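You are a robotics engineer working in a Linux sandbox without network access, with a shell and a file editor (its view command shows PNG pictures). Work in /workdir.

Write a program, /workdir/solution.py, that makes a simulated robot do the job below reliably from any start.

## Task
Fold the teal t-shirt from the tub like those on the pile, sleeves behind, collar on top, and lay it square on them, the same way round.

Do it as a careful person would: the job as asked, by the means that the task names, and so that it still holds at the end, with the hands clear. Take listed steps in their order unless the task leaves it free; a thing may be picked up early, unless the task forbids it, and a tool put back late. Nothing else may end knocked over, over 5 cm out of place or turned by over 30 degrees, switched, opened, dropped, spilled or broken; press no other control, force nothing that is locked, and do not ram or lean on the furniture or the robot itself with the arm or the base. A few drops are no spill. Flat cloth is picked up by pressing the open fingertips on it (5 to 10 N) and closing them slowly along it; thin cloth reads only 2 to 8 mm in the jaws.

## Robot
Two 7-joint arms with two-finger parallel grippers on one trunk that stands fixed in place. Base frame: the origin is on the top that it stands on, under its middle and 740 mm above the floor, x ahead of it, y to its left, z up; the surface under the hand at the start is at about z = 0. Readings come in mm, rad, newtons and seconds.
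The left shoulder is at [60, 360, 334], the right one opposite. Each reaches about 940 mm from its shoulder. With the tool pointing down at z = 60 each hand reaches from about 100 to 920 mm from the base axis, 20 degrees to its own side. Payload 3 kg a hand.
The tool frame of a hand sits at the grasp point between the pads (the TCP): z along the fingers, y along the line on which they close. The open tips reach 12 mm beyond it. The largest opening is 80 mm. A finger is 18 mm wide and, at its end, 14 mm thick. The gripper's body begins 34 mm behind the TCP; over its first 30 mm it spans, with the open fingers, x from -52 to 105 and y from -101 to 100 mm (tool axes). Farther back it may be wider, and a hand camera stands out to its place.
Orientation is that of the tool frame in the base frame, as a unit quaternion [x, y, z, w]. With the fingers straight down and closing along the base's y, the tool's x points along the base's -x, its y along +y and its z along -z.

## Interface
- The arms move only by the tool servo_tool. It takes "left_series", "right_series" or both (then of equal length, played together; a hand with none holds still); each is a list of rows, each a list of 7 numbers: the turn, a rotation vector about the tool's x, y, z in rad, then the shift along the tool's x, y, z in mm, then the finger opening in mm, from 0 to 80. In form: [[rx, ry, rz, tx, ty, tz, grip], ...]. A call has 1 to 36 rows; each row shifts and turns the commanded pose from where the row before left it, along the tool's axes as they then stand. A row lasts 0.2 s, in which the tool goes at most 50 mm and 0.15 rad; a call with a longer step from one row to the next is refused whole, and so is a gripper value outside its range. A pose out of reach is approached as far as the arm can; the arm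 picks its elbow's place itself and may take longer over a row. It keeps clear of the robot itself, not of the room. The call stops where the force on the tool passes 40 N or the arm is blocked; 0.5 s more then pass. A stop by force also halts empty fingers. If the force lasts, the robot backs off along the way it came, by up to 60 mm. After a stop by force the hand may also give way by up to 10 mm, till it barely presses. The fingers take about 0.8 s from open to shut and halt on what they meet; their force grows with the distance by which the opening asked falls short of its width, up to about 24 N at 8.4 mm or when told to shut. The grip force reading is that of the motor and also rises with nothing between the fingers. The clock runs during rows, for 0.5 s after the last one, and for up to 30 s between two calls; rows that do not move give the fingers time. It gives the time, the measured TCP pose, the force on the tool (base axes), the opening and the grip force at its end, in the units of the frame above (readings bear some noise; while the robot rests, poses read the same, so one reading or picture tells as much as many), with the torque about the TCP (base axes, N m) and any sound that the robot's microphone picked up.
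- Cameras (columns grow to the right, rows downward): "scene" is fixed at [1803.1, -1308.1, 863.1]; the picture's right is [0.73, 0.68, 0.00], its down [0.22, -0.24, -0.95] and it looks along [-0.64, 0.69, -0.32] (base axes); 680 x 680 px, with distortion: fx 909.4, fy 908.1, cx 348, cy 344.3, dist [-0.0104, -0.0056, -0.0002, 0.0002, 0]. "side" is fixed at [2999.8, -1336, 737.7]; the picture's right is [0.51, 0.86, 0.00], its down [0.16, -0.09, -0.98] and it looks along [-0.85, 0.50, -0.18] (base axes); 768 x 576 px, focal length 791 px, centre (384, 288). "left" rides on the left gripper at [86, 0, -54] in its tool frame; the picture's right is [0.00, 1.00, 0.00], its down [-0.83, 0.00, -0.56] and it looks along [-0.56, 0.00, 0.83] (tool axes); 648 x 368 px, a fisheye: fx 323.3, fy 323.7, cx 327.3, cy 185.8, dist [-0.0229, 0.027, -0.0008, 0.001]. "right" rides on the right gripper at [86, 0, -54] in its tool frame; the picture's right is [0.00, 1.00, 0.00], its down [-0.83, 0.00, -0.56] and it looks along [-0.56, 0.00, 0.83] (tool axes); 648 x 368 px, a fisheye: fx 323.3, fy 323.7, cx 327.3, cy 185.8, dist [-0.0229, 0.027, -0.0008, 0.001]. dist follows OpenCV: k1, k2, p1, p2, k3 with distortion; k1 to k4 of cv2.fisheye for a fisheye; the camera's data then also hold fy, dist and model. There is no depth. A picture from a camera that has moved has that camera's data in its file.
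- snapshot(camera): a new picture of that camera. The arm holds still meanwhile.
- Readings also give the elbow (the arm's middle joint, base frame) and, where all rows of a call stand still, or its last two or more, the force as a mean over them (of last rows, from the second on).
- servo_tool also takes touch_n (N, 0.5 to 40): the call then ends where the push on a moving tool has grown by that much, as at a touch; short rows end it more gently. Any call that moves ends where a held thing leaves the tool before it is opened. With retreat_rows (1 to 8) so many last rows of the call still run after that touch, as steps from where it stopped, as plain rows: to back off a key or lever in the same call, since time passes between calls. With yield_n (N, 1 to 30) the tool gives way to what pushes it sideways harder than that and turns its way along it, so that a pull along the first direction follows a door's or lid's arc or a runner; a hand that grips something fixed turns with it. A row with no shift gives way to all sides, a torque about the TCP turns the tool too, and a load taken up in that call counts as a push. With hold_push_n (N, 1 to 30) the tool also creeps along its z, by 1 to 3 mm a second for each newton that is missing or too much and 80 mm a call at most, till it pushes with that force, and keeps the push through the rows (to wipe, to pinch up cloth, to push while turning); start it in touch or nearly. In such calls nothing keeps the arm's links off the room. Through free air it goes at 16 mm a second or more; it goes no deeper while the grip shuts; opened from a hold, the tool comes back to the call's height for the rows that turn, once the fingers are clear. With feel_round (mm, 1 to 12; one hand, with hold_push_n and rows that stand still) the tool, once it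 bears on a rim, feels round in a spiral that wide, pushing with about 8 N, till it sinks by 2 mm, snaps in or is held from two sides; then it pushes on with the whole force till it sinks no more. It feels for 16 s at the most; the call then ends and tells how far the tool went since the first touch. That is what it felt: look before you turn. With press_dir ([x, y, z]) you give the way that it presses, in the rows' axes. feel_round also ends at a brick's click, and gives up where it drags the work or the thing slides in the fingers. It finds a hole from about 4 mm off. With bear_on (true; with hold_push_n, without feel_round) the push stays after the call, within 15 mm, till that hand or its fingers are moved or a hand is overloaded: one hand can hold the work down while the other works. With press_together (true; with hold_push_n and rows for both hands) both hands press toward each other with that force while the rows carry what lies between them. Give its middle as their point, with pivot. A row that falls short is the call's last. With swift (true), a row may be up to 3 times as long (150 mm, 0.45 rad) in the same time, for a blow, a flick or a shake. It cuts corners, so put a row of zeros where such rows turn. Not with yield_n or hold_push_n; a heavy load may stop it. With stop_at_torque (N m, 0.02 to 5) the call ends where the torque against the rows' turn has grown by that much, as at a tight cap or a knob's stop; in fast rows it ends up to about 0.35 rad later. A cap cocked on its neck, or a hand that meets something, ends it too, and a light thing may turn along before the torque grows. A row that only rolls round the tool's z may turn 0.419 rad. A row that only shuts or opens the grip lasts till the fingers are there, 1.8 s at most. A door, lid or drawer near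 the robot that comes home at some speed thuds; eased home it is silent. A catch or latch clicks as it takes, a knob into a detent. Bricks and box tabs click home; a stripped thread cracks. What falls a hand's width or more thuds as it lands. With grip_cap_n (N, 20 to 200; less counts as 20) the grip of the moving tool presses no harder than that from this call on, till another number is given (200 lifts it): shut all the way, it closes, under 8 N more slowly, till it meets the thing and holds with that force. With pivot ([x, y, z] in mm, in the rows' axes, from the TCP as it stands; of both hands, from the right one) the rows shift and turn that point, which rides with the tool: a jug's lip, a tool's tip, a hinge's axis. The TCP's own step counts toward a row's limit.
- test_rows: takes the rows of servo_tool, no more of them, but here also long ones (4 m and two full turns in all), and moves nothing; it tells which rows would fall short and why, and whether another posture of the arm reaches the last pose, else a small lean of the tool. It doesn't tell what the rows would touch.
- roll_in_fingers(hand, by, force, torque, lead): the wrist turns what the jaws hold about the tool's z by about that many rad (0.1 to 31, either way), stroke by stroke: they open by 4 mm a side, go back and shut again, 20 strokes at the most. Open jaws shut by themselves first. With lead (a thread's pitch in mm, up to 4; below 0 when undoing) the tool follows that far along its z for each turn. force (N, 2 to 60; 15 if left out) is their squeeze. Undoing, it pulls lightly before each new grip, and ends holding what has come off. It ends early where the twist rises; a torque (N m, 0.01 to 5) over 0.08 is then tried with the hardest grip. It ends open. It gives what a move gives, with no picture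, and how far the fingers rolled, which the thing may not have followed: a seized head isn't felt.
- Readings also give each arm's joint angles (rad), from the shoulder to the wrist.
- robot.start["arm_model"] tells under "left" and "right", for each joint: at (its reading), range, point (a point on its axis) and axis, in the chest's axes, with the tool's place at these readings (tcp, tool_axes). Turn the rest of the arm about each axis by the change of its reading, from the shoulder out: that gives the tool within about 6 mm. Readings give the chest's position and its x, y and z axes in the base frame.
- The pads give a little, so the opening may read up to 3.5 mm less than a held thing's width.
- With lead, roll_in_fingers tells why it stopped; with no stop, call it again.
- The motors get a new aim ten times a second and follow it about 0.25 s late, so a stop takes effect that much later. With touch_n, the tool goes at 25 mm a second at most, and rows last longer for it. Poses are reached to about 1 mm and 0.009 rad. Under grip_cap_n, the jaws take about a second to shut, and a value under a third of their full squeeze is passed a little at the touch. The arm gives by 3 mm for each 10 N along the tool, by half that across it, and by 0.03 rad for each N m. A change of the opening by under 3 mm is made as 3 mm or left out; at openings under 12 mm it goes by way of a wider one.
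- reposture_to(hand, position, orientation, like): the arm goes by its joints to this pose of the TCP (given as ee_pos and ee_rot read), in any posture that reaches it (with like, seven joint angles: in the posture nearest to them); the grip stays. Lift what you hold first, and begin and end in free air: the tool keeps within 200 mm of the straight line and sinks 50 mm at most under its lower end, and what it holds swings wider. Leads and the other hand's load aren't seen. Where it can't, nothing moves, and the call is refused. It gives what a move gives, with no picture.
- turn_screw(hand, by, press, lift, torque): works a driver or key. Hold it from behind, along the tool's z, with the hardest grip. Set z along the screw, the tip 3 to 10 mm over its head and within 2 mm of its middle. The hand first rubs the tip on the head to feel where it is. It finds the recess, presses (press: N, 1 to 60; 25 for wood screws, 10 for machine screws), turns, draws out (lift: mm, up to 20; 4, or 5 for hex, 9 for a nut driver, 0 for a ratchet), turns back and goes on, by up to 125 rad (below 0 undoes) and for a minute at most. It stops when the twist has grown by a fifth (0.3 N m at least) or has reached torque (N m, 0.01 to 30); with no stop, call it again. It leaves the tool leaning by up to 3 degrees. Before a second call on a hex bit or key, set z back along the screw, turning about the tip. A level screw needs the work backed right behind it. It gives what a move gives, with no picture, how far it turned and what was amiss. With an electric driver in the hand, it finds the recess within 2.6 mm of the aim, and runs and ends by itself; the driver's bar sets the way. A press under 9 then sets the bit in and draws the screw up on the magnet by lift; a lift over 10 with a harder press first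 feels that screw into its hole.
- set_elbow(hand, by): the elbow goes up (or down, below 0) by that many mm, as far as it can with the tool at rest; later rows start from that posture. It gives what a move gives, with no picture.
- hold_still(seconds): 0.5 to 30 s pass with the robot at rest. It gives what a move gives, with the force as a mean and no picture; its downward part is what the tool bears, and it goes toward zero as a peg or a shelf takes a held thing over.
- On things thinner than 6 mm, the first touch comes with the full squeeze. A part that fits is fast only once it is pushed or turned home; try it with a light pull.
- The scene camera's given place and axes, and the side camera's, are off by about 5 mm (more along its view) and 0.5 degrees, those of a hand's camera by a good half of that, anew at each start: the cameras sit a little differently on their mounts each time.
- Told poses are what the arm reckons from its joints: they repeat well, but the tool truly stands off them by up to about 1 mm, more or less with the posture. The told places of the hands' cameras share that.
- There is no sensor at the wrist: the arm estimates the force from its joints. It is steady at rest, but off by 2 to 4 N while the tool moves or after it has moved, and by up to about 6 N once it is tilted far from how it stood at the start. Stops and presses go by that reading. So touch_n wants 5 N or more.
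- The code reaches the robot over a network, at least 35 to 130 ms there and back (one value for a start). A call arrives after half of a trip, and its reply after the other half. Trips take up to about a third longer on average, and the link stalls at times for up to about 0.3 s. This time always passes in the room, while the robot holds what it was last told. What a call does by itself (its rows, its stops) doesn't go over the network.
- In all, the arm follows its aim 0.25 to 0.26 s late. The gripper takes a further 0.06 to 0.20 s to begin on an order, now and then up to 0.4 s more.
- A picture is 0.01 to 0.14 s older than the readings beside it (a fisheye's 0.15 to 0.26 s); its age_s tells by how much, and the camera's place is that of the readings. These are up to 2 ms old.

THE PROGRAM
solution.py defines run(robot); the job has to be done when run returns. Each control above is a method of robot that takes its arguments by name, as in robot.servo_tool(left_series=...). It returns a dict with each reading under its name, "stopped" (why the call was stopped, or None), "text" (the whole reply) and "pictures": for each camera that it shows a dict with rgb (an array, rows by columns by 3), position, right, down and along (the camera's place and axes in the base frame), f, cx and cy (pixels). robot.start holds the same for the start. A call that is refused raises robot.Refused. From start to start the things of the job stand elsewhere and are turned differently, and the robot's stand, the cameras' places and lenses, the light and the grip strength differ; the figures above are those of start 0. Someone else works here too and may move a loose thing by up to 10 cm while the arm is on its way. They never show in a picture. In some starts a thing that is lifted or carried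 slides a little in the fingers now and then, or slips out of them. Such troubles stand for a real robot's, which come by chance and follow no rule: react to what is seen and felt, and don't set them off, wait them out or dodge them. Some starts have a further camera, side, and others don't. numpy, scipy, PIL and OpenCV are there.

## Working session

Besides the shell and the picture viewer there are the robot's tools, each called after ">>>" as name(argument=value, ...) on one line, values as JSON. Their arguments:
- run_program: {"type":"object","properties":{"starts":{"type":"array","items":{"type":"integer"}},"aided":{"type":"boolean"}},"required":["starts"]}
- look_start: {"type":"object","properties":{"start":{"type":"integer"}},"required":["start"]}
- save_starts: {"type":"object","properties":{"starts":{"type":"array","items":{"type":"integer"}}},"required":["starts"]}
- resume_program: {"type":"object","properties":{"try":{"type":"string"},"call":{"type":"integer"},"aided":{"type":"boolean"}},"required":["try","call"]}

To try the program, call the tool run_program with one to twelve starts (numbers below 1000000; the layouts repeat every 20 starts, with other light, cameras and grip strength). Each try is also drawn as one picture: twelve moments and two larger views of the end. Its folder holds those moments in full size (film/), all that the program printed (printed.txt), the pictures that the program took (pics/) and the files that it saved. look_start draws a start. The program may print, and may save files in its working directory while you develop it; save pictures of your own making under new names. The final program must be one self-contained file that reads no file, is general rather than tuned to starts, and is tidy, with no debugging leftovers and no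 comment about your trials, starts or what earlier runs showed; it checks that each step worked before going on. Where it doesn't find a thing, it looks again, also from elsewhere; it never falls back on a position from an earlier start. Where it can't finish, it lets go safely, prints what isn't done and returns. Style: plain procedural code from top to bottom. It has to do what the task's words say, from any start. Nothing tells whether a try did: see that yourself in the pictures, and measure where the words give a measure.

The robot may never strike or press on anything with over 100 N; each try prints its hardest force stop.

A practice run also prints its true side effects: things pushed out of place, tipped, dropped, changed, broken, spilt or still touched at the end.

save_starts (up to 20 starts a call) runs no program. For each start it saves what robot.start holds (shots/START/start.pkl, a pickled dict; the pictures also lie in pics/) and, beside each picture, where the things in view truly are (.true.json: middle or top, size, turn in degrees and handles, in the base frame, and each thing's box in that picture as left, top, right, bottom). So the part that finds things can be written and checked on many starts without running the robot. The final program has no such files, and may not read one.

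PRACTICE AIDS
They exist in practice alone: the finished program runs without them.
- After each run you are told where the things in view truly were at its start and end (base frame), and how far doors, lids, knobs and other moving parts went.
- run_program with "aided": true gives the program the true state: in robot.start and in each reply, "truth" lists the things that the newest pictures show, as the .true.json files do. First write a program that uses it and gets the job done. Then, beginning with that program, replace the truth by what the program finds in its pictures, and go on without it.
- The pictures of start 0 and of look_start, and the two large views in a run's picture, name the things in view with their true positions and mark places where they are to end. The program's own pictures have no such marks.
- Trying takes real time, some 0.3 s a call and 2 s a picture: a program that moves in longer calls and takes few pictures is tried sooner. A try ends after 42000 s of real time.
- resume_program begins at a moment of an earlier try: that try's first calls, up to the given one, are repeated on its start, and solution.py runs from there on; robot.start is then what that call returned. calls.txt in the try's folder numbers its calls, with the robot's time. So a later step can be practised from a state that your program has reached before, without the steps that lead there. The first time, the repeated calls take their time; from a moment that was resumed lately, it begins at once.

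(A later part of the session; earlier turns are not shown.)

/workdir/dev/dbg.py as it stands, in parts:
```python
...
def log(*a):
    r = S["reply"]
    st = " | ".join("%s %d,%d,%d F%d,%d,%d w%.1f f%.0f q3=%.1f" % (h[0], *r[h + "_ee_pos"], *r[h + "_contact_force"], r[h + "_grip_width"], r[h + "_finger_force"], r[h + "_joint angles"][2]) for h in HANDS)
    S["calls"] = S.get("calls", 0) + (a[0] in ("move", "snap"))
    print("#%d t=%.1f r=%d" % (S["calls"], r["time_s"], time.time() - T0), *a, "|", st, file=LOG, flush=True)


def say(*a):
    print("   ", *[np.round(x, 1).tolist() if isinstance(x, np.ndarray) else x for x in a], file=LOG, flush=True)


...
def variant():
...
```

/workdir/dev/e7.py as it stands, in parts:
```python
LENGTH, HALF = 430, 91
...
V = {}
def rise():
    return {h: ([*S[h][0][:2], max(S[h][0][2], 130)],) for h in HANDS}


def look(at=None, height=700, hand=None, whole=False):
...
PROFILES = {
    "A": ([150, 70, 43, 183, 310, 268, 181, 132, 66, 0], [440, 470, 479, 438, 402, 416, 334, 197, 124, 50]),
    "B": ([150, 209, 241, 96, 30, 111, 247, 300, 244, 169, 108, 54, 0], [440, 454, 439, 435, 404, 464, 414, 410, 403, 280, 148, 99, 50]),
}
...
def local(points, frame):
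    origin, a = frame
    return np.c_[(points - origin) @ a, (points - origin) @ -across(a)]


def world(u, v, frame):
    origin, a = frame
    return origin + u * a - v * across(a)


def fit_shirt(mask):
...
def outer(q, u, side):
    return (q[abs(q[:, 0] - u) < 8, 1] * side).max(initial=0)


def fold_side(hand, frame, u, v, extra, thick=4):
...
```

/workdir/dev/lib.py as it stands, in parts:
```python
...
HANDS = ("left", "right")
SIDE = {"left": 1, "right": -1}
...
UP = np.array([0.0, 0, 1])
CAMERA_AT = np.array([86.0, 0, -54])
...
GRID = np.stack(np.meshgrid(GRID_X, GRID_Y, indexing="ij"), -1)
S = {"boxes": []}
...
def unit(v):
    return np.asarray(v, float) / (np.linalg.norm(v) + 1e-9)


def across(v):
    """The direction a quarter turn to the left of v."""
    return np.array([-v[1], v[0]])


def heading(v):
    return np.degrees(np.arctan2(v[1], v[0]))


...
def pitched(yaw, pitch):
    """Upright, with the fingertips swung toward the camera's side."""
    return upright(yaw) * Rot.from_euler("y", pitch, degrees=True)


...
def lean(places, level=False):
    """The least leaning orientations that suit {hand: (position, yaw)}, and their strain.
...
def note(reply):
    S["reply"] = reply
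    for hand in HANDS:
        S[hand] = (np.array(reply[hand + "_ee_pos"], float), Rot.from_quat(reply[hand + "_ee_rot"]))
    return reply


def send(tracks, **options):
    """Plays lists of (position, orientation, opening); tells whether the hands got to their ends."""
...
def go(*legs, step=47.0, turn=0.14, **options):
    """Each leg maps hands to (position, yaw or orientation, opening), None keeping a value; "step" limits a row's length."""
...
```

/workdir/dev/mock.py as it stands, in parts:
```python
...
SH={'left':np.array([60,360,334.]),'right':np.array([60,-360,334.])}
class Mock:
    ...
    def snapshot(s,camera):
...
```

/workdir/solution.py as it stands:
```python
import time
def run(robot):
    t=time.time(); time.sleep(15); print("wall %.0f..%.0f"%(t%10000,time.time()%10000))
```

```bash
cd /workdir; cat dev/dbg.py dev/e7.py; cat dev/mk.sh; cat dev/mock.py
```

```text
import time, os
T0 = time.time()
LOG = open("log.txt", "w")


def log(*a):
    r = S["reply"]
    st = " | ".join("%s %d,%d,%d F%d,%d,%d w%.1f f%.0f q3=%.1f" % (h[0], *r[h + "_ee_pos"], *r[h + "_contact_force"], r[h + "_grip_width"], r[h + "_finger_force"], r[h + "_joint angles"][2]) for h in HANDS)
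    S["calls"] = S.get("calls", 0) + (a[0] in ("move", "snap"))
    print("#%d t=%.1f r=%d" % (S["calls"], r["time_s"], time.time() - T0), *a, "|", st, file=LOG, flush=True)


def say(*a):
    print("   ", *[np.round(x, 1).tolist() if isinstance(x, np.ndarray) else x for x in a], file=LOG, flush=True)


def log_truth(reply):
    log("snap")
    for t in reply.get("truth", []):
        if t["name"] == "teal t-shirt":
            S["truth"] = t
            say("truth", {k: t[k] for k in t if k not in ("name", "box", "corners")})


def variant():
    for i in range(100):
        try:
            os.mkdir("/workdir/dev/lock/%d" % i)
            return i
        except FileExistsError:
            pass


def run(robot):
    try:
        main(robot)
    except Exception:
        import traceback
        traceback.print_exc(file=LOG)
        LOG.flush()
        print("EXC", traceback.format_exc()[-250:])


LENGTH, HALF = 430, 91
HALF_OUTLINE = [(0, 162), (262, 164), (250, 205), (330, 238), (385, 150), (412, 70), (430, 46), (419, 25), (417, 0)]
OUTLINE = np.array(HALF_OUTLINE + [(u, -v) for u, v in HALF_OUTLINE[-2::-1]], float)
V = {}


def rise():
    return {h: ([*S[h][0][:2], max(S[h][0][2], 130)],) for h in HANDS}


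def look(at=None, height=700, hand=None, whole=False):
    x, y = S["centre"] if at is None else at
    hand = hand or ("left" if y > -40 else "right")
    other = HANDS[hand == "left"]
    go(rise(), {hand: (*camera_pose(hand, [x + 40, y, height]), 80), other: ([380, 480 * SIDE[other], 420], -90 * SIDE[other], 80)})
    view, valid = top_view(snapshot(hand), 4.0)
    low, high, _ = S["boxes"][0]
    free = (whole | ~((GRID > low - 8) & (GRID < high + 12)).all(-1)) & (GRID[..., 0] < S["edge"] + 15)
    return blobs(teal(view) & valid & free)[0]


def pinch(spots, thick=4, opening=44):
    rots = lean({h: ([*xy, 15], yaw) for h, (xy, yaw) in spots.items()}, level=True)[0]
    say("pinch", *[x for h, (xy, yaw) in spots.items() for x in (h, np.array(xy), round(yaw), "lean", round(np.degrees(np.arccos(min(1, -rots[h].apply(UP)[2])))))])
    go({h: ([*xy, 110], yaw, opening) for h, (xy, yaw) in spots.items()}, {h: ([*xy, 40 + thick], rots[h]) for h, (xy, yaw) in spots.items()},
       {h: ([*xy, 14 + thick], rots[h]) for h, (xy, yaw) in spots.items()} | {"rows": 2})
    send({h: [(*S[h], g) for g in [opening] * (3 + thick // 3) + [0]] for h in spots}, hold_push_n=7, grip_cap_n=V["cap"])
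    for _ in range(2):
        weak = [h for h in spots if S["reply"][h + "_finger_force"] < 14]
        if weak:
            send({h: [(*S[h], g) for g in (14, 0)] for h in weak}, grip_cap_n=V["cap"])


def pair(x, y, z, half, step=47):
    return {h: ([x, y + SIDE[h] * half, z], -90 * SIDE[h]) for h in HANDS} | {"step": step}


def stretch(x, y, z, half, most):
    go({h: (S[h][0] + [0, 0, 60],) for h in HANDS}, pair(x, y, z, half))
    go(pair(x, y, z, most, step=5), touch_n=5)
    return (S["left"][0][1] - S["right"][0][1]) / 2 - 4


PROFILES = {
    "A": ([150, 70, 43, 183, 310, 268, 181, 132, 66, 0], [440, 470, 479, 438, 402, 416, 334, 197, 124, 50]),
    "B": ([150, 209, 241, 96, 30, 111, 247, 300, 244, 169, 108, 54, 0], [440, 454, 439, 435, 404, 464, 414, 410, 403, 280, 148, 99, 50]),
}


def lay(xe, y, half, L, way, kind, zend=45):
    if kind == "static":
        ok = go(pair(xe - way * (L + 20), y, L + 30, half), pair(xe - way * 60, y, zend + 20, half, 40), pair(xe, y, zend, half, 30))
    else:
        s, z = PROFILES[kind]
        z = [zend + (v - 50) * (L + 30 - zend) / 390 for v in z]
        ok = go(pair(xe - way * s[0], y, z[0], half)) and go(*[pair(xe - way * a, y, b, half, 149) for a, b in zip(s[1:], z[1:])], swift=True)
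    if not ok:
        go(pair(xe, y, zend, half))
    go({h: (None, None, 44) for h in HANDS})


def local(points, frame):
    origin, a = frame
    return np.c_[(points - origin) @ a, (points - origin) @ -across(a)]


def world(u, v, frame):
    origin, a = frame
    return origin + u * a - v * across(a)


def fit_shirt(mask):
    small = mask[::2, ::2].astype(np.float32) * 2 - 1
    small = cv2.copyMakeBorder(small, 85, 85, 85, 85, cv2.BORDER_CONSTANT, value=-1)
    best = (-1e9,)
    for angle in np.radians(np.arange(150, 211, 2)):
        a = np.array([np.cos(angle), np.sin(angle)])
        shape = np.array([world(u - 215, v, (np.zeros(2), a)) for u, v in OUTLINE]) / (2 * RES) + 85
        stamp = cv2.fillPoly(np.zeros((171, 171), np.float32), [np.round(shape[:, ::-1] * 8).astype(np.int32)], 1, shift=3)
        _, score, _, (j, i) = cv2.minMaxLoc(cv2.matchTemplate(small, stamp, cv2.TM_CCORR))
        best = max(best, (score / stamp.sum(), tuple(GRID[2 * i, 2 * j] - 215 * a), tuple(a)))
    frame = (np.array(best[1]), np.array(best[2]))
    q = local(GRID[mask], frame)
    vs = np.arange(-120, 121, 4)
    top = np.array([q[abs(q[:, 1] - v) < 2.5, 0].max(initial=0) for v in vs])
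    shifts = np.arange(-30, 31, 2)
    us, ws = np.array(HALF_OUTLINE[:2:-1]).T
    misfit = [np.polyfit(vs, top - np.interp(abs(vs - d), ws, us), 1, full=True)[1][0] for d in shifts]
    shift = shifts[np.argmin(misfit)]
    neck = world(top[abs(vs - shift) < 60].max(), shift, frame)
    band = q[(q[:, 0] > 25) & (q[:, 0] < 80)]
    hem = world(np.percentile(q[abs(q[:, 1]) < 100, 0], 0.5) - 2, band[:, 1].mean(), frame)
    say("fit", round(best[0], 3), "neck", neck, "hem", hem, "len", round(np.linalg.norm(neck - hem)), "misfit", round(np.sqrt(min(misfit) / len(vs)), 1))
    return (hem, unit(neck - hem)), np.linalg.norm(neck - hem)


def outer(q, u, side):
    return (q[abs(q[:, 0] - u) < 8, 1] * side).max(initial=0)


def fold_side(hand, frame, u, v, extra, thick=4):
    side = SIDE[hand]
    yaw = heading(-frame[1]) - 90 * side
    if V["close"] == "v":
        yaw += 90 * side
    pinch({hand: (world(u, v * side, frame), yaw)}, thick)
    reach = v - HALF
    axis = np.array([*frame[1], 0])
    start = S[hand][1]
    legs = []
    for t in np.linspace(0, 1, 7)[1:]:
        spot = world(u, side * (HALF - extra / 2 + (reach + extra / 2) * np.cos(np.pi * t)), frame)
        z = 15 + 17 * t + 0.75 * reach * np.sin(np.pi * t)
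        tilt = Rot.from_rotvec(-axis * side * np.radians(V["tilt"]) * t) * upright(yaw)
        legs.append({hand: ([*spot, z], tilt if V["tilt"] else None)})
    go(*legs, step=35)
    go({hand: (None, None, 40)})
    go({hand: (S[hand][0] + [0, 0, 95],)})


def aside(hand):
    return {hand: ([430, S["centre"][1] + 330 * SIDE[hand], 300], -90 * SIDE[hand])}


def main(robot):
    S.update(robot=robot, grip=dict(left=80, right=80))
    note(robot.start)
    v = variant()
    V.update(cap=[20, 60][v % 2], fling="AB"[v % 3 > 0], order=["sh", "hs", "m"][v % 3], close="uuv"[(v // 3) % 3], tilt=[35, 0, 0, 35][v // 3],
             half=["c2", "h2", "c2", "h1", "c1", "c2"][(v // 2) % 6], carry=["fold", "open", "fold", "fold"][v % 4], cc="uuv"[(v + v // 3) % 3])
    print("VARIANT", v, *V.values())
    T = robot.start["truth"]
    pile = np.array([t for t in T if t["name"].startswith("folded")][0]["centre"][:2])
    tub = np.array([t for t in T if "tub" in t["name"]][0]["centre"][:2])
    S["boxes"] = [(pile - [115, 95], pile + [115, 95], 42), (tub - [150, 115], tub + [150, 115], 70)]
    S["edge"] = pile[0] + 200
    xc, yc = S["centre"] = np.array([pile[0] - 45, pile[1] + 355])
    S["stage"] = "flat"
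    look()
    a, b = (np.array(c[:2]) for c in S["truth"]["own_corners"][2:])
    d = unit(b - a)
    go({"left": ([480, max(yc + 330, 300), 330], -90)})
    pinch({"right": (a + 3 * d, heading(d) + 70)})
    go({"right": (S["right"][0] + [0, 0, 40],)}, {"right": ([*(a + [-50, -140]), 80], 90), "left": ([b[0] - 30, b[1] + 60, 250], -90)})
    snapshot("left")
    b = np.array(S["truth"]["own_corners"][3][:2])
    pinch({"left": (b - 8 * d, -90)})
    half = stretch(xc + 20, yc + 10, 390, 180, 260)
    go(*[pair(xc + 20 + dx, yc + 10, 390, half, 140) for dx in (80, 80, -50, -80, -80, 50, 80, 80, -50, -80, -80)], swift=True)
    lay(S["edge"] - 390, yc + 10, half, 300, -1, "static", zend=65)
    P = GRID[look()]
    tail = P[P[:, 0] > P[:, 0].max() - 130]
    hem = {h: tail[np.argmax(tail @ [1, 0.7 * SIDE[h]])] for h in HANDS}
    e = unit(hem["left"] - hem["right"])
    pinch({h: (hem[h] - 14 * SIDE[h] * e + 10 * across(e), heading(e) - 90 - 90 * SIDE[h]) for h in HANDS})
    half = stretch(xc + 40, yc, 470, 125, 175)
    lay(S["edge"] - 50, yc, half, 410, 1, V["fling"])
    mask = look()
    frame, length = fit_shirt(mask)
    q = local(GRID[mask], frame)
    for step in V["order"]:
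        for hand in HANDS:
            u = {"s": length - 110, "h": 22, "m": length - 165}[step]
            w = outer(q, u, SIDE[hand]) - {"s": 30, "h": 15, "m": 35}[step]
            if w > HALF + 5:
                go(aside(HANDS[hand == "left"]))
                fold_side(hand, frame, u, w, 8)
        S["stage"] = "strip"
        q = local(GRID[look()], frame)
    for _ in range(2):
        todo = {h: q[np.argmax(q[:, 1] * SIDE[h])] for h in HANDS}
        say("outer", *todo.values())
        todo = {h: p for h, p in todo.items() if abs(p[1]) > HALF + 17}
        if not todo:
            break
        for hand, (u, w) in todo.items():
            go(aside(HANDS[hand == "left"]))
            fold_side(hand, frame, np.clip(u, 22, length - 55), abs(w) - 12, 16, 8)
        q = local(GRID[look()], frame)
    mid = (np.percentile(q[:, 1], 3) + np.percentile(q[:, 1], 97)) / 2
    low, high = q[abs(q[:, 1] - mid) < 70, 0].min(), q[abs(q[:, 1] - mid) < 70, 0].max()
    u0, u1 = (high - 24, low + 2) if V["half"][0] == "c" else (low + 14, high - 36)
    yaw = heading(-frame[1])
    lanes = {h: mid + 62 * SIDE[h] for h in HANDS} if V["half"][1] == "2" else {"right": mid}
    if len(lanes) == 1:
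        go(aside("left"))
    else:
        go({h: ([*world(u0, mid + 130 * SIDE[h], frame), 300], -90 * SIDE[h]) for h in HANDS})
    pinch({h: (world(u0, w, frame), yaw - 90 * SIDE[h]) for h, w in lanes.items()}, 10)
    go(*[{h: ([*world((u0 + u1) / 2 + (u0 - u1) / 2 * np.cos(np.pi * t), w, frame), 18 + 24 * t + 0.36 * abs(u1 - u0) * np.sin(np.pi * t)],) for h, w in lanes.items()}
         for t in np.linspace(0, 1, 11)[1:]], step=35)
    go({h: (None, None, 40) for h in lanes})
    go({h: (S[h][0] + [0, 0, 100],) for h in lanes}, {h: (S[h][0] + [0, 60 * SIDE[h], 160],) for h in lanes})
    S["stage"] = "pack"
    q = local(GRID[look()], frame)
    mid = (np.percentile(q[:, 1], 3) + np.percentile(q[:, 1], 97)) / 2
    core = q[abs(q[:, 1] - mid) < 15, 0]
    size = np.ptp(q[:, 0])
    say("package", np.ptp(q, axis=0))
    collar_up = V["half"][0] == "c"
    take_near = (V["carry"] == "fold") == collar_up
    u = core.max() - 16 if take_near else core.min() + 16
    way = 1 if V["carry"] == "fold" else -1
    yaw0, yaw1 = (yaw + 180, 0) if V["cc"] == "v" else (yaw + 90 + 180 * 0, -90)
    yaw0, yaw1 = (yaw, 180) if V["cc"] == "v" else (yaw + 90, -90)
    go(aside("left"))
    if V["cc"] == "v":
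        go({"right": ([*world(u, mid, frame), 300], 90)})
    pinch({"right": (world(u, mid, frame), yaw0)}, 20, 64)
    out = frame[1] * (-1 if take_near else 1)
    p0 = S["right"][0][:2]
    hang = size - 5
    go(*[{"right": ([*(p0 + out * hang * 0.8 * (1 - np.cos(t))), 25 + hang * np.sin(t)],)} for t in np.radians([20, 40, 60, 80])], {"right": ([*(p0 + out * hang * 0.7), hang + 100],)}, step=35)
    snapshot("scene")
    end = pile + [way * (size / 2 - 14), 0]
    touch = end - [way * (hang + 15), 0]
    turn = np.linspace(yaw0, yaw1, 4)
    above = [*(touch - [way * 15, 0]), 42 + hang + 45]
    here = S["right"][0]
    go(*[{"right": (here + (above - here) * k / 3, turn[k])} for k in (1, 2, 3)], step=30, turn=0.12)
    snapshot("scene")
    go(*[{"right": ([*(touch + [way * (hang + 15) * np.cos(t), 0]), 42 + 30 * (1 - np.sin(t)) + (hang + 5) * np.sin(t)], yaw1)} for t in np.radians([80, 65, 50, 35, 20, 8, 0])], step=30)
    go({"right": (None, None, 64)})
    go({"right": (S["right"][0] + [0, 0, 100],)})
    look(pile, 460, "right", True)
    for yaw in (90, 180):
        r = pitched(yaw, -20)
        go({"right": (np.array([*pile, 50]) - 330 * r.apply([-0.56, 0, 0.83]) - r.apply(CAMERA_AT), r)})
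        snapshot("right")
#!/bin/bash
# mk.sh eN [mock starts]
cd /workdir; e=$1; shift
cat dev/lib.py dev/dbg.py dev/$e.py > solution.py
rm -rf dev/lock; mkdir -m 777 dev/lock
[ $# -gt 0 ] && python3 dev/mock.py "$@" 2>&1 | tail -40
rm -rf dev/lock; mkdir -m 777 dev/lock
"""Kinematic stand-in for the robot: catches crashes, over-long rows and reach trouble before a slow run. Hand pictures are drawn from a flat map."""
import pickle,json,sys,os,numpy as np,importlib.util,cv2
from scipy.spatial.transform import Rotation as Rot
class Refused(Exception): pass
SH={'left':np.array([60,360,334.]),'right':np.array([60,-360,334.])}
class Mock:
    Refused=Refused
    def __init__(s,n):
        s.start=pickle.load(open(f'/workdir/shots/{n}/start.pkl','rb'))
        s.start['truth']=json.load(open(f'/workdir/shots/{n}/pics/000_scene.true.json'))['things']
        s.st={k:v for k,v in s.start.items() if k!='pictures'}; s.polys=lambda s:[]; s.gap=1e9; s.warn=set()
    def servo_tool(s,left_series=None,right_series=None,swift=False,**kw):
        k=3 if swift else 1
        if left_series and right_series: assert len(left_series)==len(right_series)
        tr={}
        for h,rows in (('left',left_series),('right',right_series)):
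            p=np.array(s.st[h+'_ee_pos'],float); r=Rot.from_quat(s.st[h+'_ee_rot']); tr[h]=[(p,r)]
            if not rows: continue
            assert 1<=len(rows)<=36
            json.dumps(rows); tr[h]=[]
            for w in rows:
                assert np.linalg.norm(w[3:6])<=50*k and np.linalg.norm(w[:3])<=0.15*k and 0<=w[6]<=80,w
                p=p+r.apply(w[3:6]); r=r*Rot.from_rotvec(w[:3]); tr[h].append((p,r))
                z=r.apply([0,0,1]); t=SH[h]-(p-207*z); al=t@z; d=np.hypot(al,np.linalg.norm(t-al*z)-88)
                if not 222<d<712: s.warn.add('t=%.0f %s wrist %d'%(s.st['time_s'],h,round(d,-1)))
                x=r.apply([-1,0,0]); az=np.degrees(np.arctan2(*(p-SH[h])[1::-1])); sg=1 if h=='left' else -1
                q=(np.degrees(np.arctan2(x[1],x[0]))-az+45*sg+180)%360-180
                if abs(q)>155: s.warn.add('t=%.0f %s q7'%(s.st['time_s'],h))
            s.st[h+'_ee_pos']=p.round(1).tolist(); s.st[h+'_ee_rot']=r.as_quat().tolist(); s.st[h+'_grip_width']=max(rows[-1][6],2.5)
        B=np.array([[x,y,z] for x,y in ((-52,-100),(-52,100),(-52,0),(45,100),(45,-100),(105,0)) for z in (-34,-64)]+[[0,0,0]]+[[x,y,z] for x,y in ((50,0),(-50,0),(0,50),(0,-50)) for z in (-130,-200,-280)],float)
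        for i in range(max(map(len,tr.values()))):
            a,b=(tr[h][min(i,len(tr[h])-1)] for h in SH)
            g=np.linalg.norm((a[0]+a[1].apply(B))[:,None]-(b[0]+b[1].apply(B)),axis=-1).min()
            if g<45 and min(a[0][2],b[0][2])>-1: s.warn.add('t=%.0f hands %d'%(s.st['time_s'],round(g,-1)))
        s.st['time_s']+=0.5+0.2*len(left_series or right_series)
        return dict(s.st,pictures={})
    def test_rows(s,**kw): return dict(s.st,**{'every row is in reach':''})
    def snapshot(s,camera):
        pic=dict(s.start['pictures'][camera])
        if camera in SH:
            p=np.array(s.st[camera+'_ee_pos']); r=Rot.from_quat(s.st[camera+'_ee_rot'])
            pic.update(position=p+r.apply([86,0,-54]),right=r.apply([0,1,0]),down=r.apply([-.826,0,-.564]),along=r.apply([-.564,0,.826]))
            im=np.full((368,648,3),(190,140,90),np.uint8)
            for poly,z,col in s.polys(s):
                poly=np.array(poly,float); poly=np.concatenate([np.linspace(a,b,12) for a,b in zip(poly,np.roll(poly,-1,0))])
                cv2.fillPoly(im,[s.mod.project(pic,np.c_[poly,np.full(len(poly),z)]).round().astype(np.int32)],col)
            pic['rgb']=im
        return dict(time_s=s.st['time_s'],truth=s.st['truth'],pictures={camera:pic})
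def load():
    os.chdir('/tmp'); sp=importlib.util.spec_from_file_location('sol','/workdir/solution.py'); m=importlib.util.module_from_spec(sp); sp.loader.exec_module(m); return m
if __name__=='__main__':
    for n in sys.argv[1:]:
        m=load(); r=Mock(int(n)); r.mod=m
        px,py=[t for t in r.start['truth'] if t['name'].startswith('folded')][0]['centre'][:2]
        def polys(s):
            st=m.S.get('stage','flat')
            half={'flat':[(0,162),(262,164),(250,205),(330,238),(385,150),(412,70),(430,46),(419,25),(417,0)],'strip':[(0,115),(405,92),(430,46),(417,0)],'pack':[(0,92),(215,92),(215,0)]}[st]
            return [([(px+170-u,py+350+v) for u,v in half+[(u,-v) for u,v in half[::-1]]],4,(40,110,100))]
        r.polys=polys
        m.run(r); print(n,'t=%.0f'%r.st['time_s'],sorted(r.warn))
```

```bash
cd /workdir; cat dev/show.py dev/grips.py dev/mont.py; grep -A3 "pinch" runs/009_start21/log.txt | grep -E "pinch|hold_push" | cut -c1-220; ls runs/009_start21/pics | head -40
```

```text
"""show.py RUN res cols first last [starts...]: maps of the looks first..last (python slice), one row per start -> /tmp/m.png"""
import sys; sys.path.insert(0,'/workdir/dev')
from tools import *
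run=sys.argv[1]; res=float(sys.argv[2]); cols=int(sys.argv[3]); a,b=int(sys.argv[4]),int(sys.argv[5]); only=sys.argv[6:]
W=int(os.environ.get('W',270)); X0=int(os.environ.get('X0',310)); X1=int(os.environ.get('X1',215))
ds=glob.glob(f'/workdir/runs/{run}_*')
if only: ds=[d for s in only for d in ds if d.endswith('start'+s)]
def var(d):
    t=open(d+'/printed.txt').readline().strip(); return t[8:] if t.startswith('VARIANT') else '0'
if not only: ds.sort(key=lambda d:(int(var(d).split()[0]),int(d.split('start')[-1])))
ims=[];lab=[]
for d in ds:
    fs=looks(d,int(os.environ.get('Z',600))); p0=load(fs[0]) if fs else None
    fs=fs[a:b or None]
    for k in range((b-a) if a>=0 else -a+b):
        if k<len(fs):
            x,y,_=p0['position']
            ims.append(ortho(load(fs[k]),x-X0,x+X1,y-W,y+W,z=4,res=res)); lab.append('s'+d.split('start')[-1]+' '+os.path.basename(fs[k])[:3]+' '+(var(d) if k==0 else ''))
        else: ims.append(np.zeros((10,10,3),np.uint8)); lab.append('')
grid(ims,cols,'/tmp/m.png',lab)
import sys,glob,re
for d in sorted(glob.glob(f'/workdir/runs/{sys.argv[1]}_*')):
    out=[];L=open(d+'/log.txt').read().split('\n'); hands=[]
    for l in L:
        if l.strip().startswith('pinch'): hands=[h[0] for h in ('left','right') if h in l]; out.append('|')
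        if 'grip_cap_n' in l or 'left the' in l or 'SHORT' in l or 'passed' in l:
            if 'left the' in l: out.append('SLIP'+l.split()[0]); continue
            if 'SHORT' in l: out.append('SHORT'+l.split()[0]); continue
            if 'passed' in l: out.append('FORCE'+l.split()[0])
            m={a:(w,f) for a,w,f in re.findall(r'\| ([lr]) \S+ F\S+ w(\S+) f(\S+)',l)}
            out.append(('' if 'hold_push' in l else '>')+','.join('%s/%s'%m[h] for h in hands))
    print(d.split('start')[-1],open(d+'/printed.txt').readline().strip()[8:14],''.join(out))
import sys,glob
from PIL import Image, ImageDraw
def mont(files,cols,scale=1.0,out='/tmp/m.png'):
    ims=[Image.open(f).convert('RGB') for f in files]
    w=int(max(i.width for i in ims)*scale);h=int(max(i.height for i in ims)*scale)
    W=Image.new('RGB',(w*cols,h*((len(ims)+cols-1)//cols)))
    for k,(i,f) in enumerate(zip(ims,files)):
        i=i.resize((int(i.width*scale),int(i.height*scale)),Image.LANCZOS)
        ImageDraw.Draw(i).text((3,3),f.split('/')[-1],fill=(255,255,0))
        W.paste(i,((k%cols)*w,(k//cols)*h))
    W.save(out)
if __name__=='__main__':
    mont(sys.argv[3:],int(sys.argv[1]),float(sys.argv[2]))
    pinch right [473.0, 115.2] 73 lean 0
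#5 t=19.8 r=431 move 5 {'hold_push_n': 7, 'grip_cap_n': 60}   | l 480,358,327 F0,0,0 w80.0 f0 q3=-0.2 | r 475,114,20 F2,1,6 w7.4 f8 q3=0.2
    pinch left [661.0, 119.6] -90 lean 0
#10 t=35.7 r=1072 move 5 {'hold_push_n': 7, 'grip_cap_n': 60}   | l 660,117,16 F0,2,7 w4.2 f10 q3=-0.1 | r 418,-27,73 F0,2,0 w5.0 f27 q3=0.3
    pinch left [571.7, 110.5] -111 lean 4 right [471.7, -151.4] 69 lean 4
#21 t=69.5 r=2049 move 5 {'hold_push_n': 7, 'grip_cap_n': 60}   | l 573,108,14 F-1,2,7 w2.4 f27 q3=-0.1 | r 472,-151,15 F-1,1,7 w2.8 f27 q3=0.1
    pinch left [448.9, 171.0] -90 lean 0
#31 t=94.0 r=2490 move 5 {'hold_push_n': 7, 'grip_cap_n': 60}   | l 447,169,15 F0,0,8 w4.0 f27 q3=-0.1 | r 430,-300,300 F0,0,0 w80.0 f0 q3=0.2
    pinch right [449.1, -153.0] 90 lean 4
#37 t=106.2 r=2756 move 5 {'hold_push_n': 7, 'grip_cap_n': 60}   | l 430,360,299 F2,0,0 w39.6 f0 q3=-0.6 | r 449,-153,14 F-2,3,7 w2.4 f27 q3=0.2
    pinch left [416.0, 150.0] -90 lean 0
#45 t=128.4 r=3289 move 6 {'hold_push_n': 7, 'grip_cap_n': 60}   | l 416,149,14 F0,2,7 w6.4 f3 q3=-0.1 | r 430,-300,299 F0,0,-2 w79.6 f0 q3=0.1
    pinch right [652.0, -104.0] 90 lean 0
#53 t=154.2 r=4022 move 6 {'hold_push_n': 7, 'grip_cap_n': 60}   | l 429,359,300 F0,0,-1 w40.2 f0 q3=-0.7 | r 654,-104,14 F-1,1,5 w2.6 f27 q3=0.2
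    pinch left [680.0, 142.0] -90 lean 0
#61 t=172.7 r=4281 move 6 {'hold_push_n': 7, 'grip_cap_n': 60}   | l 678,140,14 F-1,0,7 w3.2 f27 q3=-0.5 | r 430,-300,299 F1,0,0 w79.6 f0 q3=0.1
    pinch left [325.9, 91.8] -90 lean 0 right [326.0, -32.2] 90 lean 0
#69 t=193.8 r=4663 move 7 {'hold_push_n': 7, 'grip_cap_n': 60}   | l 327,91,14 F0,2,9 w2.8 f28 q3=-0.1 | r 326,-31,17 F0,0,7 w6.8 f8 q3=0.3
    pinch right [564.0, 33.0] 0 lean 0
#80 t=235.3 r=5411 move 10 {'hold_push_n': 7, 'grip_cap_n': 60}   | l 430,360,300 F1,1,0 w79.8 f0 q3=0.6 | r 566,33,18 F-2,0,7 w4.8 f27 q3=0.3
000_left.json
000_left.png
000_right.json
000_right.png
000_scene.json
000_scene.png
000_side.json
000_side.png
003_left.json
003_left.png
012_left.json
012_left.png
028_left.json
028_left.png
041_left.json
041_left.png
059_left.json
059_left.png
081_left.json
081_left.png
090_left.json
090_left.png
103_left.json
103_left.png
110_scene.json
110_scene.png
112_scene.json
112_scene.png
118_right.json
118_right.png
120_right.json
120_right.png
122_right.json
122_right.png
```

View /workdir/start0/pics/000_scene.png

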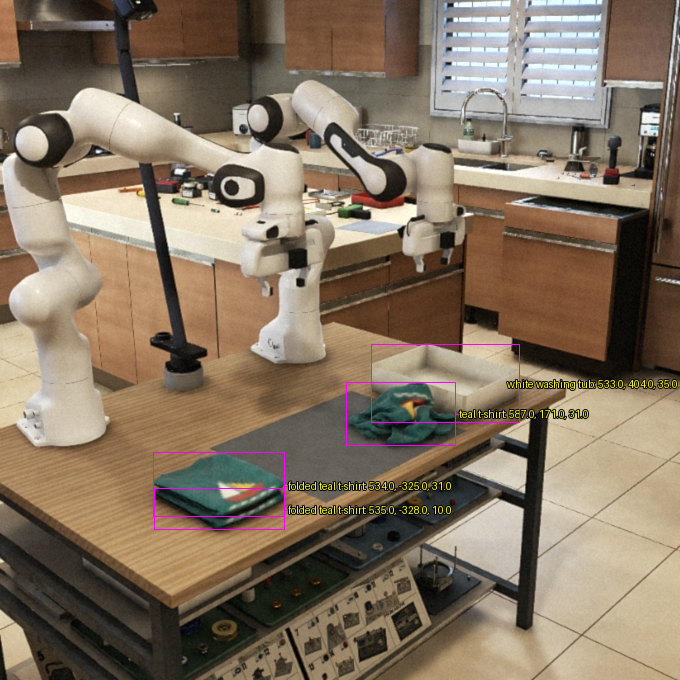

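```bash
cd /workdir; python3 - <<'E'
src=open('dev/e7.py').read()
head=src[:src.index("def pinch(")]
fit=src[src.index("def local("):src.index("def fold_side(")]
fit=fit.replace("def fit_shirt(mask):","def fit_shirt(mask, toward):").replace("np.arange(150, 211, 2)","toward + np.arange(-30, 31, 2)")
prof=src[src.index("PROFILES"):src.index("def lay(")]
new='''
def direction(angle):
    return np.array([np.cos(np.radians(angle)), np.sin(np.radians(angle))])


def pinch(spots, thick=4, opening=44, roll=None):
    rots = lean({h: ([*xy, 15], yaw) for h, (xy, yaw) in spots.items()}, level=True)[0]
    if roll is not None:
        rots = {h: Rot.from_rotvec(roll, degrees=True) * r for h, r in rots.items()}
    say("pinch", *[x for h, (xy, yaw) in spots.items() for x in (h, np.array(xy), round(yaw), "lean", round(np.degrees(np.arccos(min(1, -rots[h].apply(UP)[2])))))])
    go({h: ([*xy, 110], yaw, opening) for h, (xy, yaw) in spots.items()}, {h: ([*xy, 40 + thick], rots[h]) for h, (xy, yaw) in spots.items()},
       {h: ([*xy, 14 + thick], rots[h]) for h, (xy, yaw) in spots.items()} | {"rows": 2})
    send({h: [(*S[h], g) for g in [opening] * (3 + thick // 3) + [0]] for h in spots}, hold_push_n=7, grip_cap_n=20)


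def pair(centre, z, half, phi=90, step=47):
    return {h: ([*(np.asarray(centre) + SIDE[h] * half * direction(phi)), z], phi - 90 - 90 * SIDE[h]) for h in HANDS} | {"step": step}


def held():
    """Centre, half span and heading of the line from the right hand to the left."""
    a, b = S["right"][0][:2], S["left"][0][:2]
    return (a + b) / 2, np.linalg.norm(b - a) / 2, (heading(b - a) + 90) % 360 - 90


def pinch_pair(left, right, **options):
    phi = (heading(left - right) + 90) % 360 - 90
    pinch({"left": (left, phi - 180), "right": (right, phi)}, **options)


def stretch(centre, z, half, most):
    go({h: (S[h][0] + [0, 0, 60],) for h in HANDS}, pair(centre, z, half))
    go(pair(centre, z, most, step=5), touch_n=5)
    return held()[1] - 4


def follow(end, way, path, half, phi, step=35, **options):
    """Both hands go along (distance short of the end, height) points."""
    return go(*[pair(end - way * s, z, half, phi, step) for s, z in path], **options)


def lay(end, way, half, L, kind, zend=45):
    if kind == "static":
        ok = follow(end, way, [(L + 20, L + 30), (60, zend + 20), (0, zend)], half, 90, 40)
    else:
        s, z = PROFILES[kind]
        path = list(zip(s, [zend + (v - 50) * (L + 30 - zend) / 390 for v in z]))
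        ok = follow(end, way, path[:1], half, 90, 47) and follow(end, way, path[1:], half, 90, 149, swift=True)
    if not ok:
        go(pair(end, zend, half))
    go({h: (None, None, 44) for h in HANDS})


def let_go(way, tilt=0, opening=26):
    """Opens, and leaves upward and onward."""
    if tilt:
        go({h: (S[h][0], Rot.from_rotvec([*across(way) * np.radians(tilt), 0]) * S[h][1]) for h in HANDS})
    go({h: (None, None, opening) for h in HANDS})
    go({h: (S[h][0] + [*(way * 10), 30], S[h][1]) for h in HANDS}, {h: (S[h][0] + [*(way * 10), 110],) for h in HANDS})


def near_far(near, far, own):
    """The hand on the points' own side takes the far one."""
    return (far, near) if own == "left" else (near, far)


def line_up(a, b):
    near, far = sorted((a, b), key=lambda p: p[0])
    own = "left" if (a[1] + b[1]) / 2 > S["centre"][1] else "right"
    return near_far(near, far, own)


def come_in(left, right):
    phi = (heading(left - right) + 90) % 360 - 90
    c = (left + right) / 2
    go(rise(), pair(c + [0, 0], 260, 230, 90 + 0.5 * (phi - 90)), pair(c, 160, max(170, np.linalg.norm(left - right) / 2), phi))


def spread():
    c, half, phi = held()
    go(rise(), pair(c, 260, 230, 90 + 0.5 * (phi - 90)), pair([430, S["centre"][1]], 330, 280))


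def peek():
    S["robot"].snapshot(camera="scene")
    log("snap")


def fold_under(frame, length, side, at=HALF):
    points = line_up(world(16, side * at, frame), world(length - 42, side * at, frame))
    out = -side * across(frame[1])
    come_in(*points)
    pinch_pair(*points)
    c, half, phi = held()
    half += V["taut"]
    if V["side"] == "U":
        follow(c, out, [(10, 35), (165, 185), (172, 188)], half, phi)
        peek()
        follow(c, out, [(165, 160), (15, 36), (0, 30)], half, phi, 25)
    else:
        follow(c, out, [(10, 35), (150, 200), (150, 380), (20, 380)], half, phi)
        peek()
        follow(c, out, [(20, 350), (182 + V["over"], 196), (182 + V["over"], 194)], half, phi, 25)
        peek()
        follow(c, out, [(165, 160), (15, 36), (0, 30)], half, phi, 25)
    let_go(out, V["tilt"])
    spread()


def fold_over(frame, q, length, side):
    cuff = q[(q[:, 0] > 230)]
    cuff = cuff[np.argmax(cuff @ [0.35, side])] + [-10, -14 * side]
    hem = np.array([16, side * (outer(q, 22, side) - 14)])
    say("fold over", cuff, hem)
    points = line_up(world(*hem, frame), world(*cuff, frame))
    come_in(*points)
    phi = (heading(points[0] - points[1]) + 90) % 360 - 90
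    phi0 = min((heading(frame[1]) + k for k in (-180, 0, 180, 360)), key=lambda a: abs(a - phi))
    pinch({"left": (points[0], phi0 - 180), "right": (points[1], phi0)})
    start = {h: local(S[h][0][None, :2], frame)[0] for h in HANDS}
    legs = []
    for t in np.linspace(0, 1, 9)[1:]:
        leg = {}
        for h, (u, v) in start.items():
            reach = abs(v) - HALF
            leg[h] = ([*world(u, side * (HALF + 3 * t + reach * np.cos(np.pi * t)), frame), 15 + 17 * t + V["arc"] * reach * np.sin(np.pi * t)],)
        legs.append(leg)
    go(*legs, step=28)
    let_go(side * across(frame[1]), V["tilt"])
    spread()


def strip_frame(mask, frame):
    q = local(GRID[mask], frame)
    us = np.arange(30, 350, 10)
    edges = np.array([[-outer(q, u, -1), outer(q, u, 1)] for u in us])
    say("widths", np.ptp(edges, axis=1)[::5])
    k, c = np.polyfit(us, edges.mean(1), 1)
    origin = world(0, c, frame)
    frame = (origin, unit(world(100, c + 100 * k, frame) - origin))
    q = local(GRID[mask], frame)
    low = np.percentile(q[abs(q[:, 1]) < 70, 0], 0.3)
    frame = (world(low, 0, frame), frame[1])
    return frame, local(GRID[mask], frame), np.median(np.ptp(edges, axis=1))


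def take_across(frame, us, lane, **options):
    points = sorted((world(u, s * lane, frame) for u, s in zip(us, (1, -1))), key=lambda p: -p[1])
    go(rise(), pair(np.mean(points, 0), 280, 140))
    pinch_pair(*points, **options)
    return held()


def edge_at(q, v, sign):
    return sign * (sign * q[abs(q[:, 1] - v) < 6, 0]).max()


def main(robot):
    S.update(robot=robot, grip=dict(left=80, right=80))
    note(robot.start)
    v = variant()
    V.update(side="UUUUJJJOOOOU"[v], last=["mid", "sh", "mid", "sh", "mid", "sh", "mid", "sh", "open", "end", "sh", "sh"][v],
             tilt=[0, 0, 22, 22, 0, 22, 22, 0, 0, 22, 22, 0][v], taut=[3, 3, 0, 6, 3, 3, 3, 0, 0, 0, 0, 0][v], over=[0, 0, 0, 0, 0, 15, 30, 0, 0, 0, 0, 0][v],
             arc=[0.8, 0.55][v % 2], roll=[0, 0, 0, 14, 0, 0, 0, 0, 14, 0, 14, 14][v], fling="AB"[v % 3 > 0])
    print("VARIANT", v, V["side"], V["last"], "t%d r%d" % (V["tilt"], V["roll"]), V["fling"])
    T = robot.start["truth"]
    pile = np.array([t for t in T if t["name"].startswith("folded")][0]["centre"][:2])
    tub = np.array([t for t in T if "tub" in t["name"]][0]["centre"][:2])
    S["boxes"] = [(pile - [115, 95], pile + [115, 95], 42), (tub - [150, 115], tub + [150, 115], 70)]
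    S["edge"] = pile[0] + 200
    xc, yc = S["centre"] = np.array([pile[0] - 45, pile[1] + 355])
    X = np.array([1.0, 0])
    S["stage"] = "flat"
    look()
    a, b = (np.array(c[:2]) for c in S["truth"]["own_corners"][2:])
    d = unit(b - a)
    go({"left": ([480, max(yc + 330, 300), 330], -90)})
    pinch({"right": (a + 3 * d, heading(d) + 70)})
    go({"right": (S["right"][0] + [0, 0, 40],)}, {"right": ([*(a + [-50, -140]), 80], 90), "left": ([b[0] - 30, b[1] + 60, 250], -90)})
    snapshot("left")
    b = np.array(S["truth"]["own_corners"][3][:2])
    pinch({"left": (b - 8 * d, -90)})
    half = stretch([xc + 20, yc + 10], 390, 180, 260)
    go(*[pair([xc + 20 + dx, yc + 10], 390, half, step=140) for dx in (80, 80, -50, -80, -80, 50, 80, 80, -50, -80, -80)], swift=True)
    lay(np.array([S["edge"] - 390, yc + 10]), -X, half, 300, "static", zend=65)
    P = GRID[look()]
    tail = P[P[:, 0] > P[:, 0].max() - 130]
    hem = {h: tail[np.argmax(tail @ [1, 0.7 * SIDE[h]])] for h in HANDS}
    e = unit(hem["left"] - hem["right"])
    pinch_pair(*[hem[h] - 14 * SIDE[h] * e + 10 * across(e) for h in HANDS])
    half = stretch([xc + 40, yc], 470, 125, 175)
    over = V["side"] == "O"
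    S["flip"] = not over
    lay(np.array([S["edge"] - (40 if over else 435), yc]), X if over else -X, half, 410, V["fling"])
    mask = look()
    frame, length = fit_shirt(mask, 180 if over else 0)
    for side in (1, -1):
        if over:
            fold_over(frame, local(GRID[mask], frame), length, side)
        else:
            fold_under(frame, length, side)
        S["stage"] = "strip" if side < 0 or V["side"] == "J" else "flat"
        mask = look()
        if V["side"] == "J":
            break
    frame, q, width = strip_frame(mask, frame)
    length = q[:, 0].max()
    a = frame[1]
    lane = max(width / 2 - 22, 58)
    roll = lambda out: [*(across(out) * -V["roll"]), 0] if V["roll"] else None
    top = 42
    if V["last"] in ("open", "end"):
        sign = -1 if V["last"] == "open" else 1
        c, half, phi = take_across(frame, [edge_at(q, s * lane, sign) - 15 * sign for s in (1, -1)], lane, thick=8, roll=roll(sign * a))
        span = length - (55 if sign < 0 else 38)
        follow(c - sign * a * span, -sign * a, [(span * (1 + np.cos(t)) / 2, 18 + 7 * t + 0.36 * span * np.sin(t)) for t in np.linspace(0, np.pi, 11)[1:]], half, phi)
        let_go(-sign * a)
        spread()
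        S["stage"] = "pack"
        q = local(GRID[look()], frame)
        c, half, phi = take_across(frame, [edge_at(q, s * lane, 1) - 18 for s in (1, -1)], lane, thick=10, opening=60, roll=roll(a))
        hang = np.ptp(q[:, 0]) - 18
        follow(c, a, [(10, 40), (hang * 0.8, hang + 15), (hang * 0.8, hang + 110)], half, phi)
        end, way = pile + [100, 0], X
    elif V["last"] == "mid":
        c, half, phi = take_across(frame, [length / 2] * 2, lane + 6, thick=8)
        hang = length / 2 - 10
        go(pair(c, hang + 110, half, phi, 30))
        end, way = pile - [100, 0], -X
    else:
        c, half, phi = take_across(frame, [edge_at(q, s * lane, 1) - 15 for s in (1, -1)], lane, thick=8, roll=roll(a))
        hang = length - 35
        follow(c, a, [(10, 40), (hang * 0.7, hang), (hang * 0.7, hang + 90)], half, phi)
    peek()
    if V["last"] == "sh":
        end, way = pile + [80, 0], X
        follow(end, way, [(-25, top + hang + 50)], half, 90)
        follow(end, way, [(-25, top + hang + 15), (195, top + 205), (195, top + 200)], half, 90, 25)
        peek()
        follow(end, way, [(175, top + 170), (15, top + 42), (0, top + 36)], half, 90, 25)
    else:
        follow(end, way, [(hang + 12, top + hang + 50)], half, 90)
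        peek()
        follow(end, way, [(hang + 12, top + hang + 12), (15, top + 42), (0, top + 36)], half, 90, 25)
    let_go(way, opening=34)
    go(pair(pile + [0, 60], 300, 140))
    look(pile, 460, "right", True)
    r = pitched(90, -20)
    go({"right": (np.array([*pile, 50]) - 330 * r.apply([-0.56, 0, 0.83]) - r.apply(CAMERA_AT), r)})
    snapshot("right")
'''
open('dev/e8.py','w').write(head+prof+fit+new)
m=open('dev/mock.py').read()
m=m.replace("return [([(px+170-u,py+350+v) for","return [([((px-250+u) if m.S.get('flip') else (px+170-u),py+350+v) for")
# arm-arm check
m=m.replace("""            if g<45 and min(a[0][2],b[0][2])>-1: s.warn.add('t=%.0f hands %d'%(s.st['time_s'],round(g,-1)))""",
"""            if g<45 and min(a[0][2],b[0][2])>-1: s.warn.add('t=%.0f hands %d'%(s.st['time_s'],round(g,-1)))
            (pa,ra),(pb,rb)=chain('left',*a),chain('right',*b)
            g=(np.linalg.norm(pa[:,None]-pb,axis=-1)-ra[:,None]-rb)
            g[-3:,-3:]=99; g=g.min()
            if g<0: s.warn.add('t=%.0f ARMS %d'%(s.st['time_s'],round(g,-1)))""")
m=m.replace("class Mock:",'''def chain(h,p,r):
    z=r.apply([0,0,1]); top=p-207*z; t=SH[h]-top; side=t-(t@z)*z; w=top+88*side/np.linalg.norm(side)
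    d=w-SH[h]; L=min(np.linalg.norm(d),718); d/=np.linalg.norm(d); a=(326.6**2-392.8**2+L*L)/(2*L); up=np.array([0,0,1.])-d[2]*d; up/=np.linalg.norm(up)
    e=SH[h]+a*d+np.sqrt(max(326.6**2-a*a,0))*up
    P=[SH[h]-[0,0,k] for k in (300,200,100)]+list(np.linspace(SH[h],e,5))+list(np.linspace(e,w,7)[1:])+[top-40*z,top+20*z,top+80*z]
    return np.array(P),np.array([85]*3+[85,70,70,70,80]+[75,65,70,75,80,80]+[50,50,50.])
class Mock:''')
open('dev/mock.py','w').write(m)
E
dev/mk.sh e8 0 1 7 9 10 13 15 18 0 1 7 9 | cut -c1-600
```

```text
VARIANT 0 U mid t0 r0 A
0 t=124 []
VARIANT 1 U sh t0 r0 B
1 t=129 []
VARIANT 2 U mid t22 r0 B
7 t=127 []
VARIANT 3 U sh t22 r14 A
9 t=131 []
VARIANT 4 J mid t0 r0 B
10 t=108 []
VARIANT 5 J sh t22 r0 B
13 t=114 []
VARIANT 6 J mid t22 r0 A
15 t=109 []
VARIANT 7 O sh t0 r0 B
18 t=127 ['t=55 ARMS -20', 't=60 ARMS -20', 't=64 ARMS -10', 't=64 ARMS -20', 't=76 ARMS -10', 't=76 ARMS -20', 't=82 ARMS -10', 't=82 ARMS -20', 't=82 ARMS 0', 't=85 ARMS -10', 't=85 ARMS -20', 't=85 ARMS 0']
VARIANT 8 O open t0 r14 B
0 t=143 ['t=56 ARMS -20', 't=61 ARMS -20', 't=64 ARMS -10', 't=64 ARMS -20', 't=64 ARMS -30', 't=64 ARMS 0', 't=76 ARMS -10', 't=76 ARMS -20', 't=82 ARMS -10', 't=82 ARMS -20', 't=82 ARMS 0', 't=85 ARMS -10', 't=85 ARMS -20', 't=85 ARMS 0']
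VARIANT 9 O end t22 r0 A
1 t=145 ['t=54 ARMS -20', 't=60 ARMS -20', 't=63 ARMS -10', 't=63 ARMS -20', 't=76 ARMS -10', 't=76 ARMS -20', 't=82 ARMS -10', 't=82 ARMS -20', 't=82 ARMS 0', 't=86 ARMS -10', 't=86 ARMS -20', 't=86 ARMS 0']
VARIANT 10 O sh t22 r14 B
7 t=130 ['t=55 ARMS -20', 't=60 ARMS -20', 't=63 ARMS -10', 't=63 ARMS -20', 't=63 ARMS -30', 't=63 ARMS 0', 't=77 ARMS -10', 't=77 ARMS -20', 't=83 ARMS -10', 't=83 ARMS -20', 't=83 ARMS 0', 't=86 ARMS -10', 't=86 ARMS -20', 't=86 ARMS 0']
VARIANT 11 U sh t0 r14 B
9 t=129 []
```

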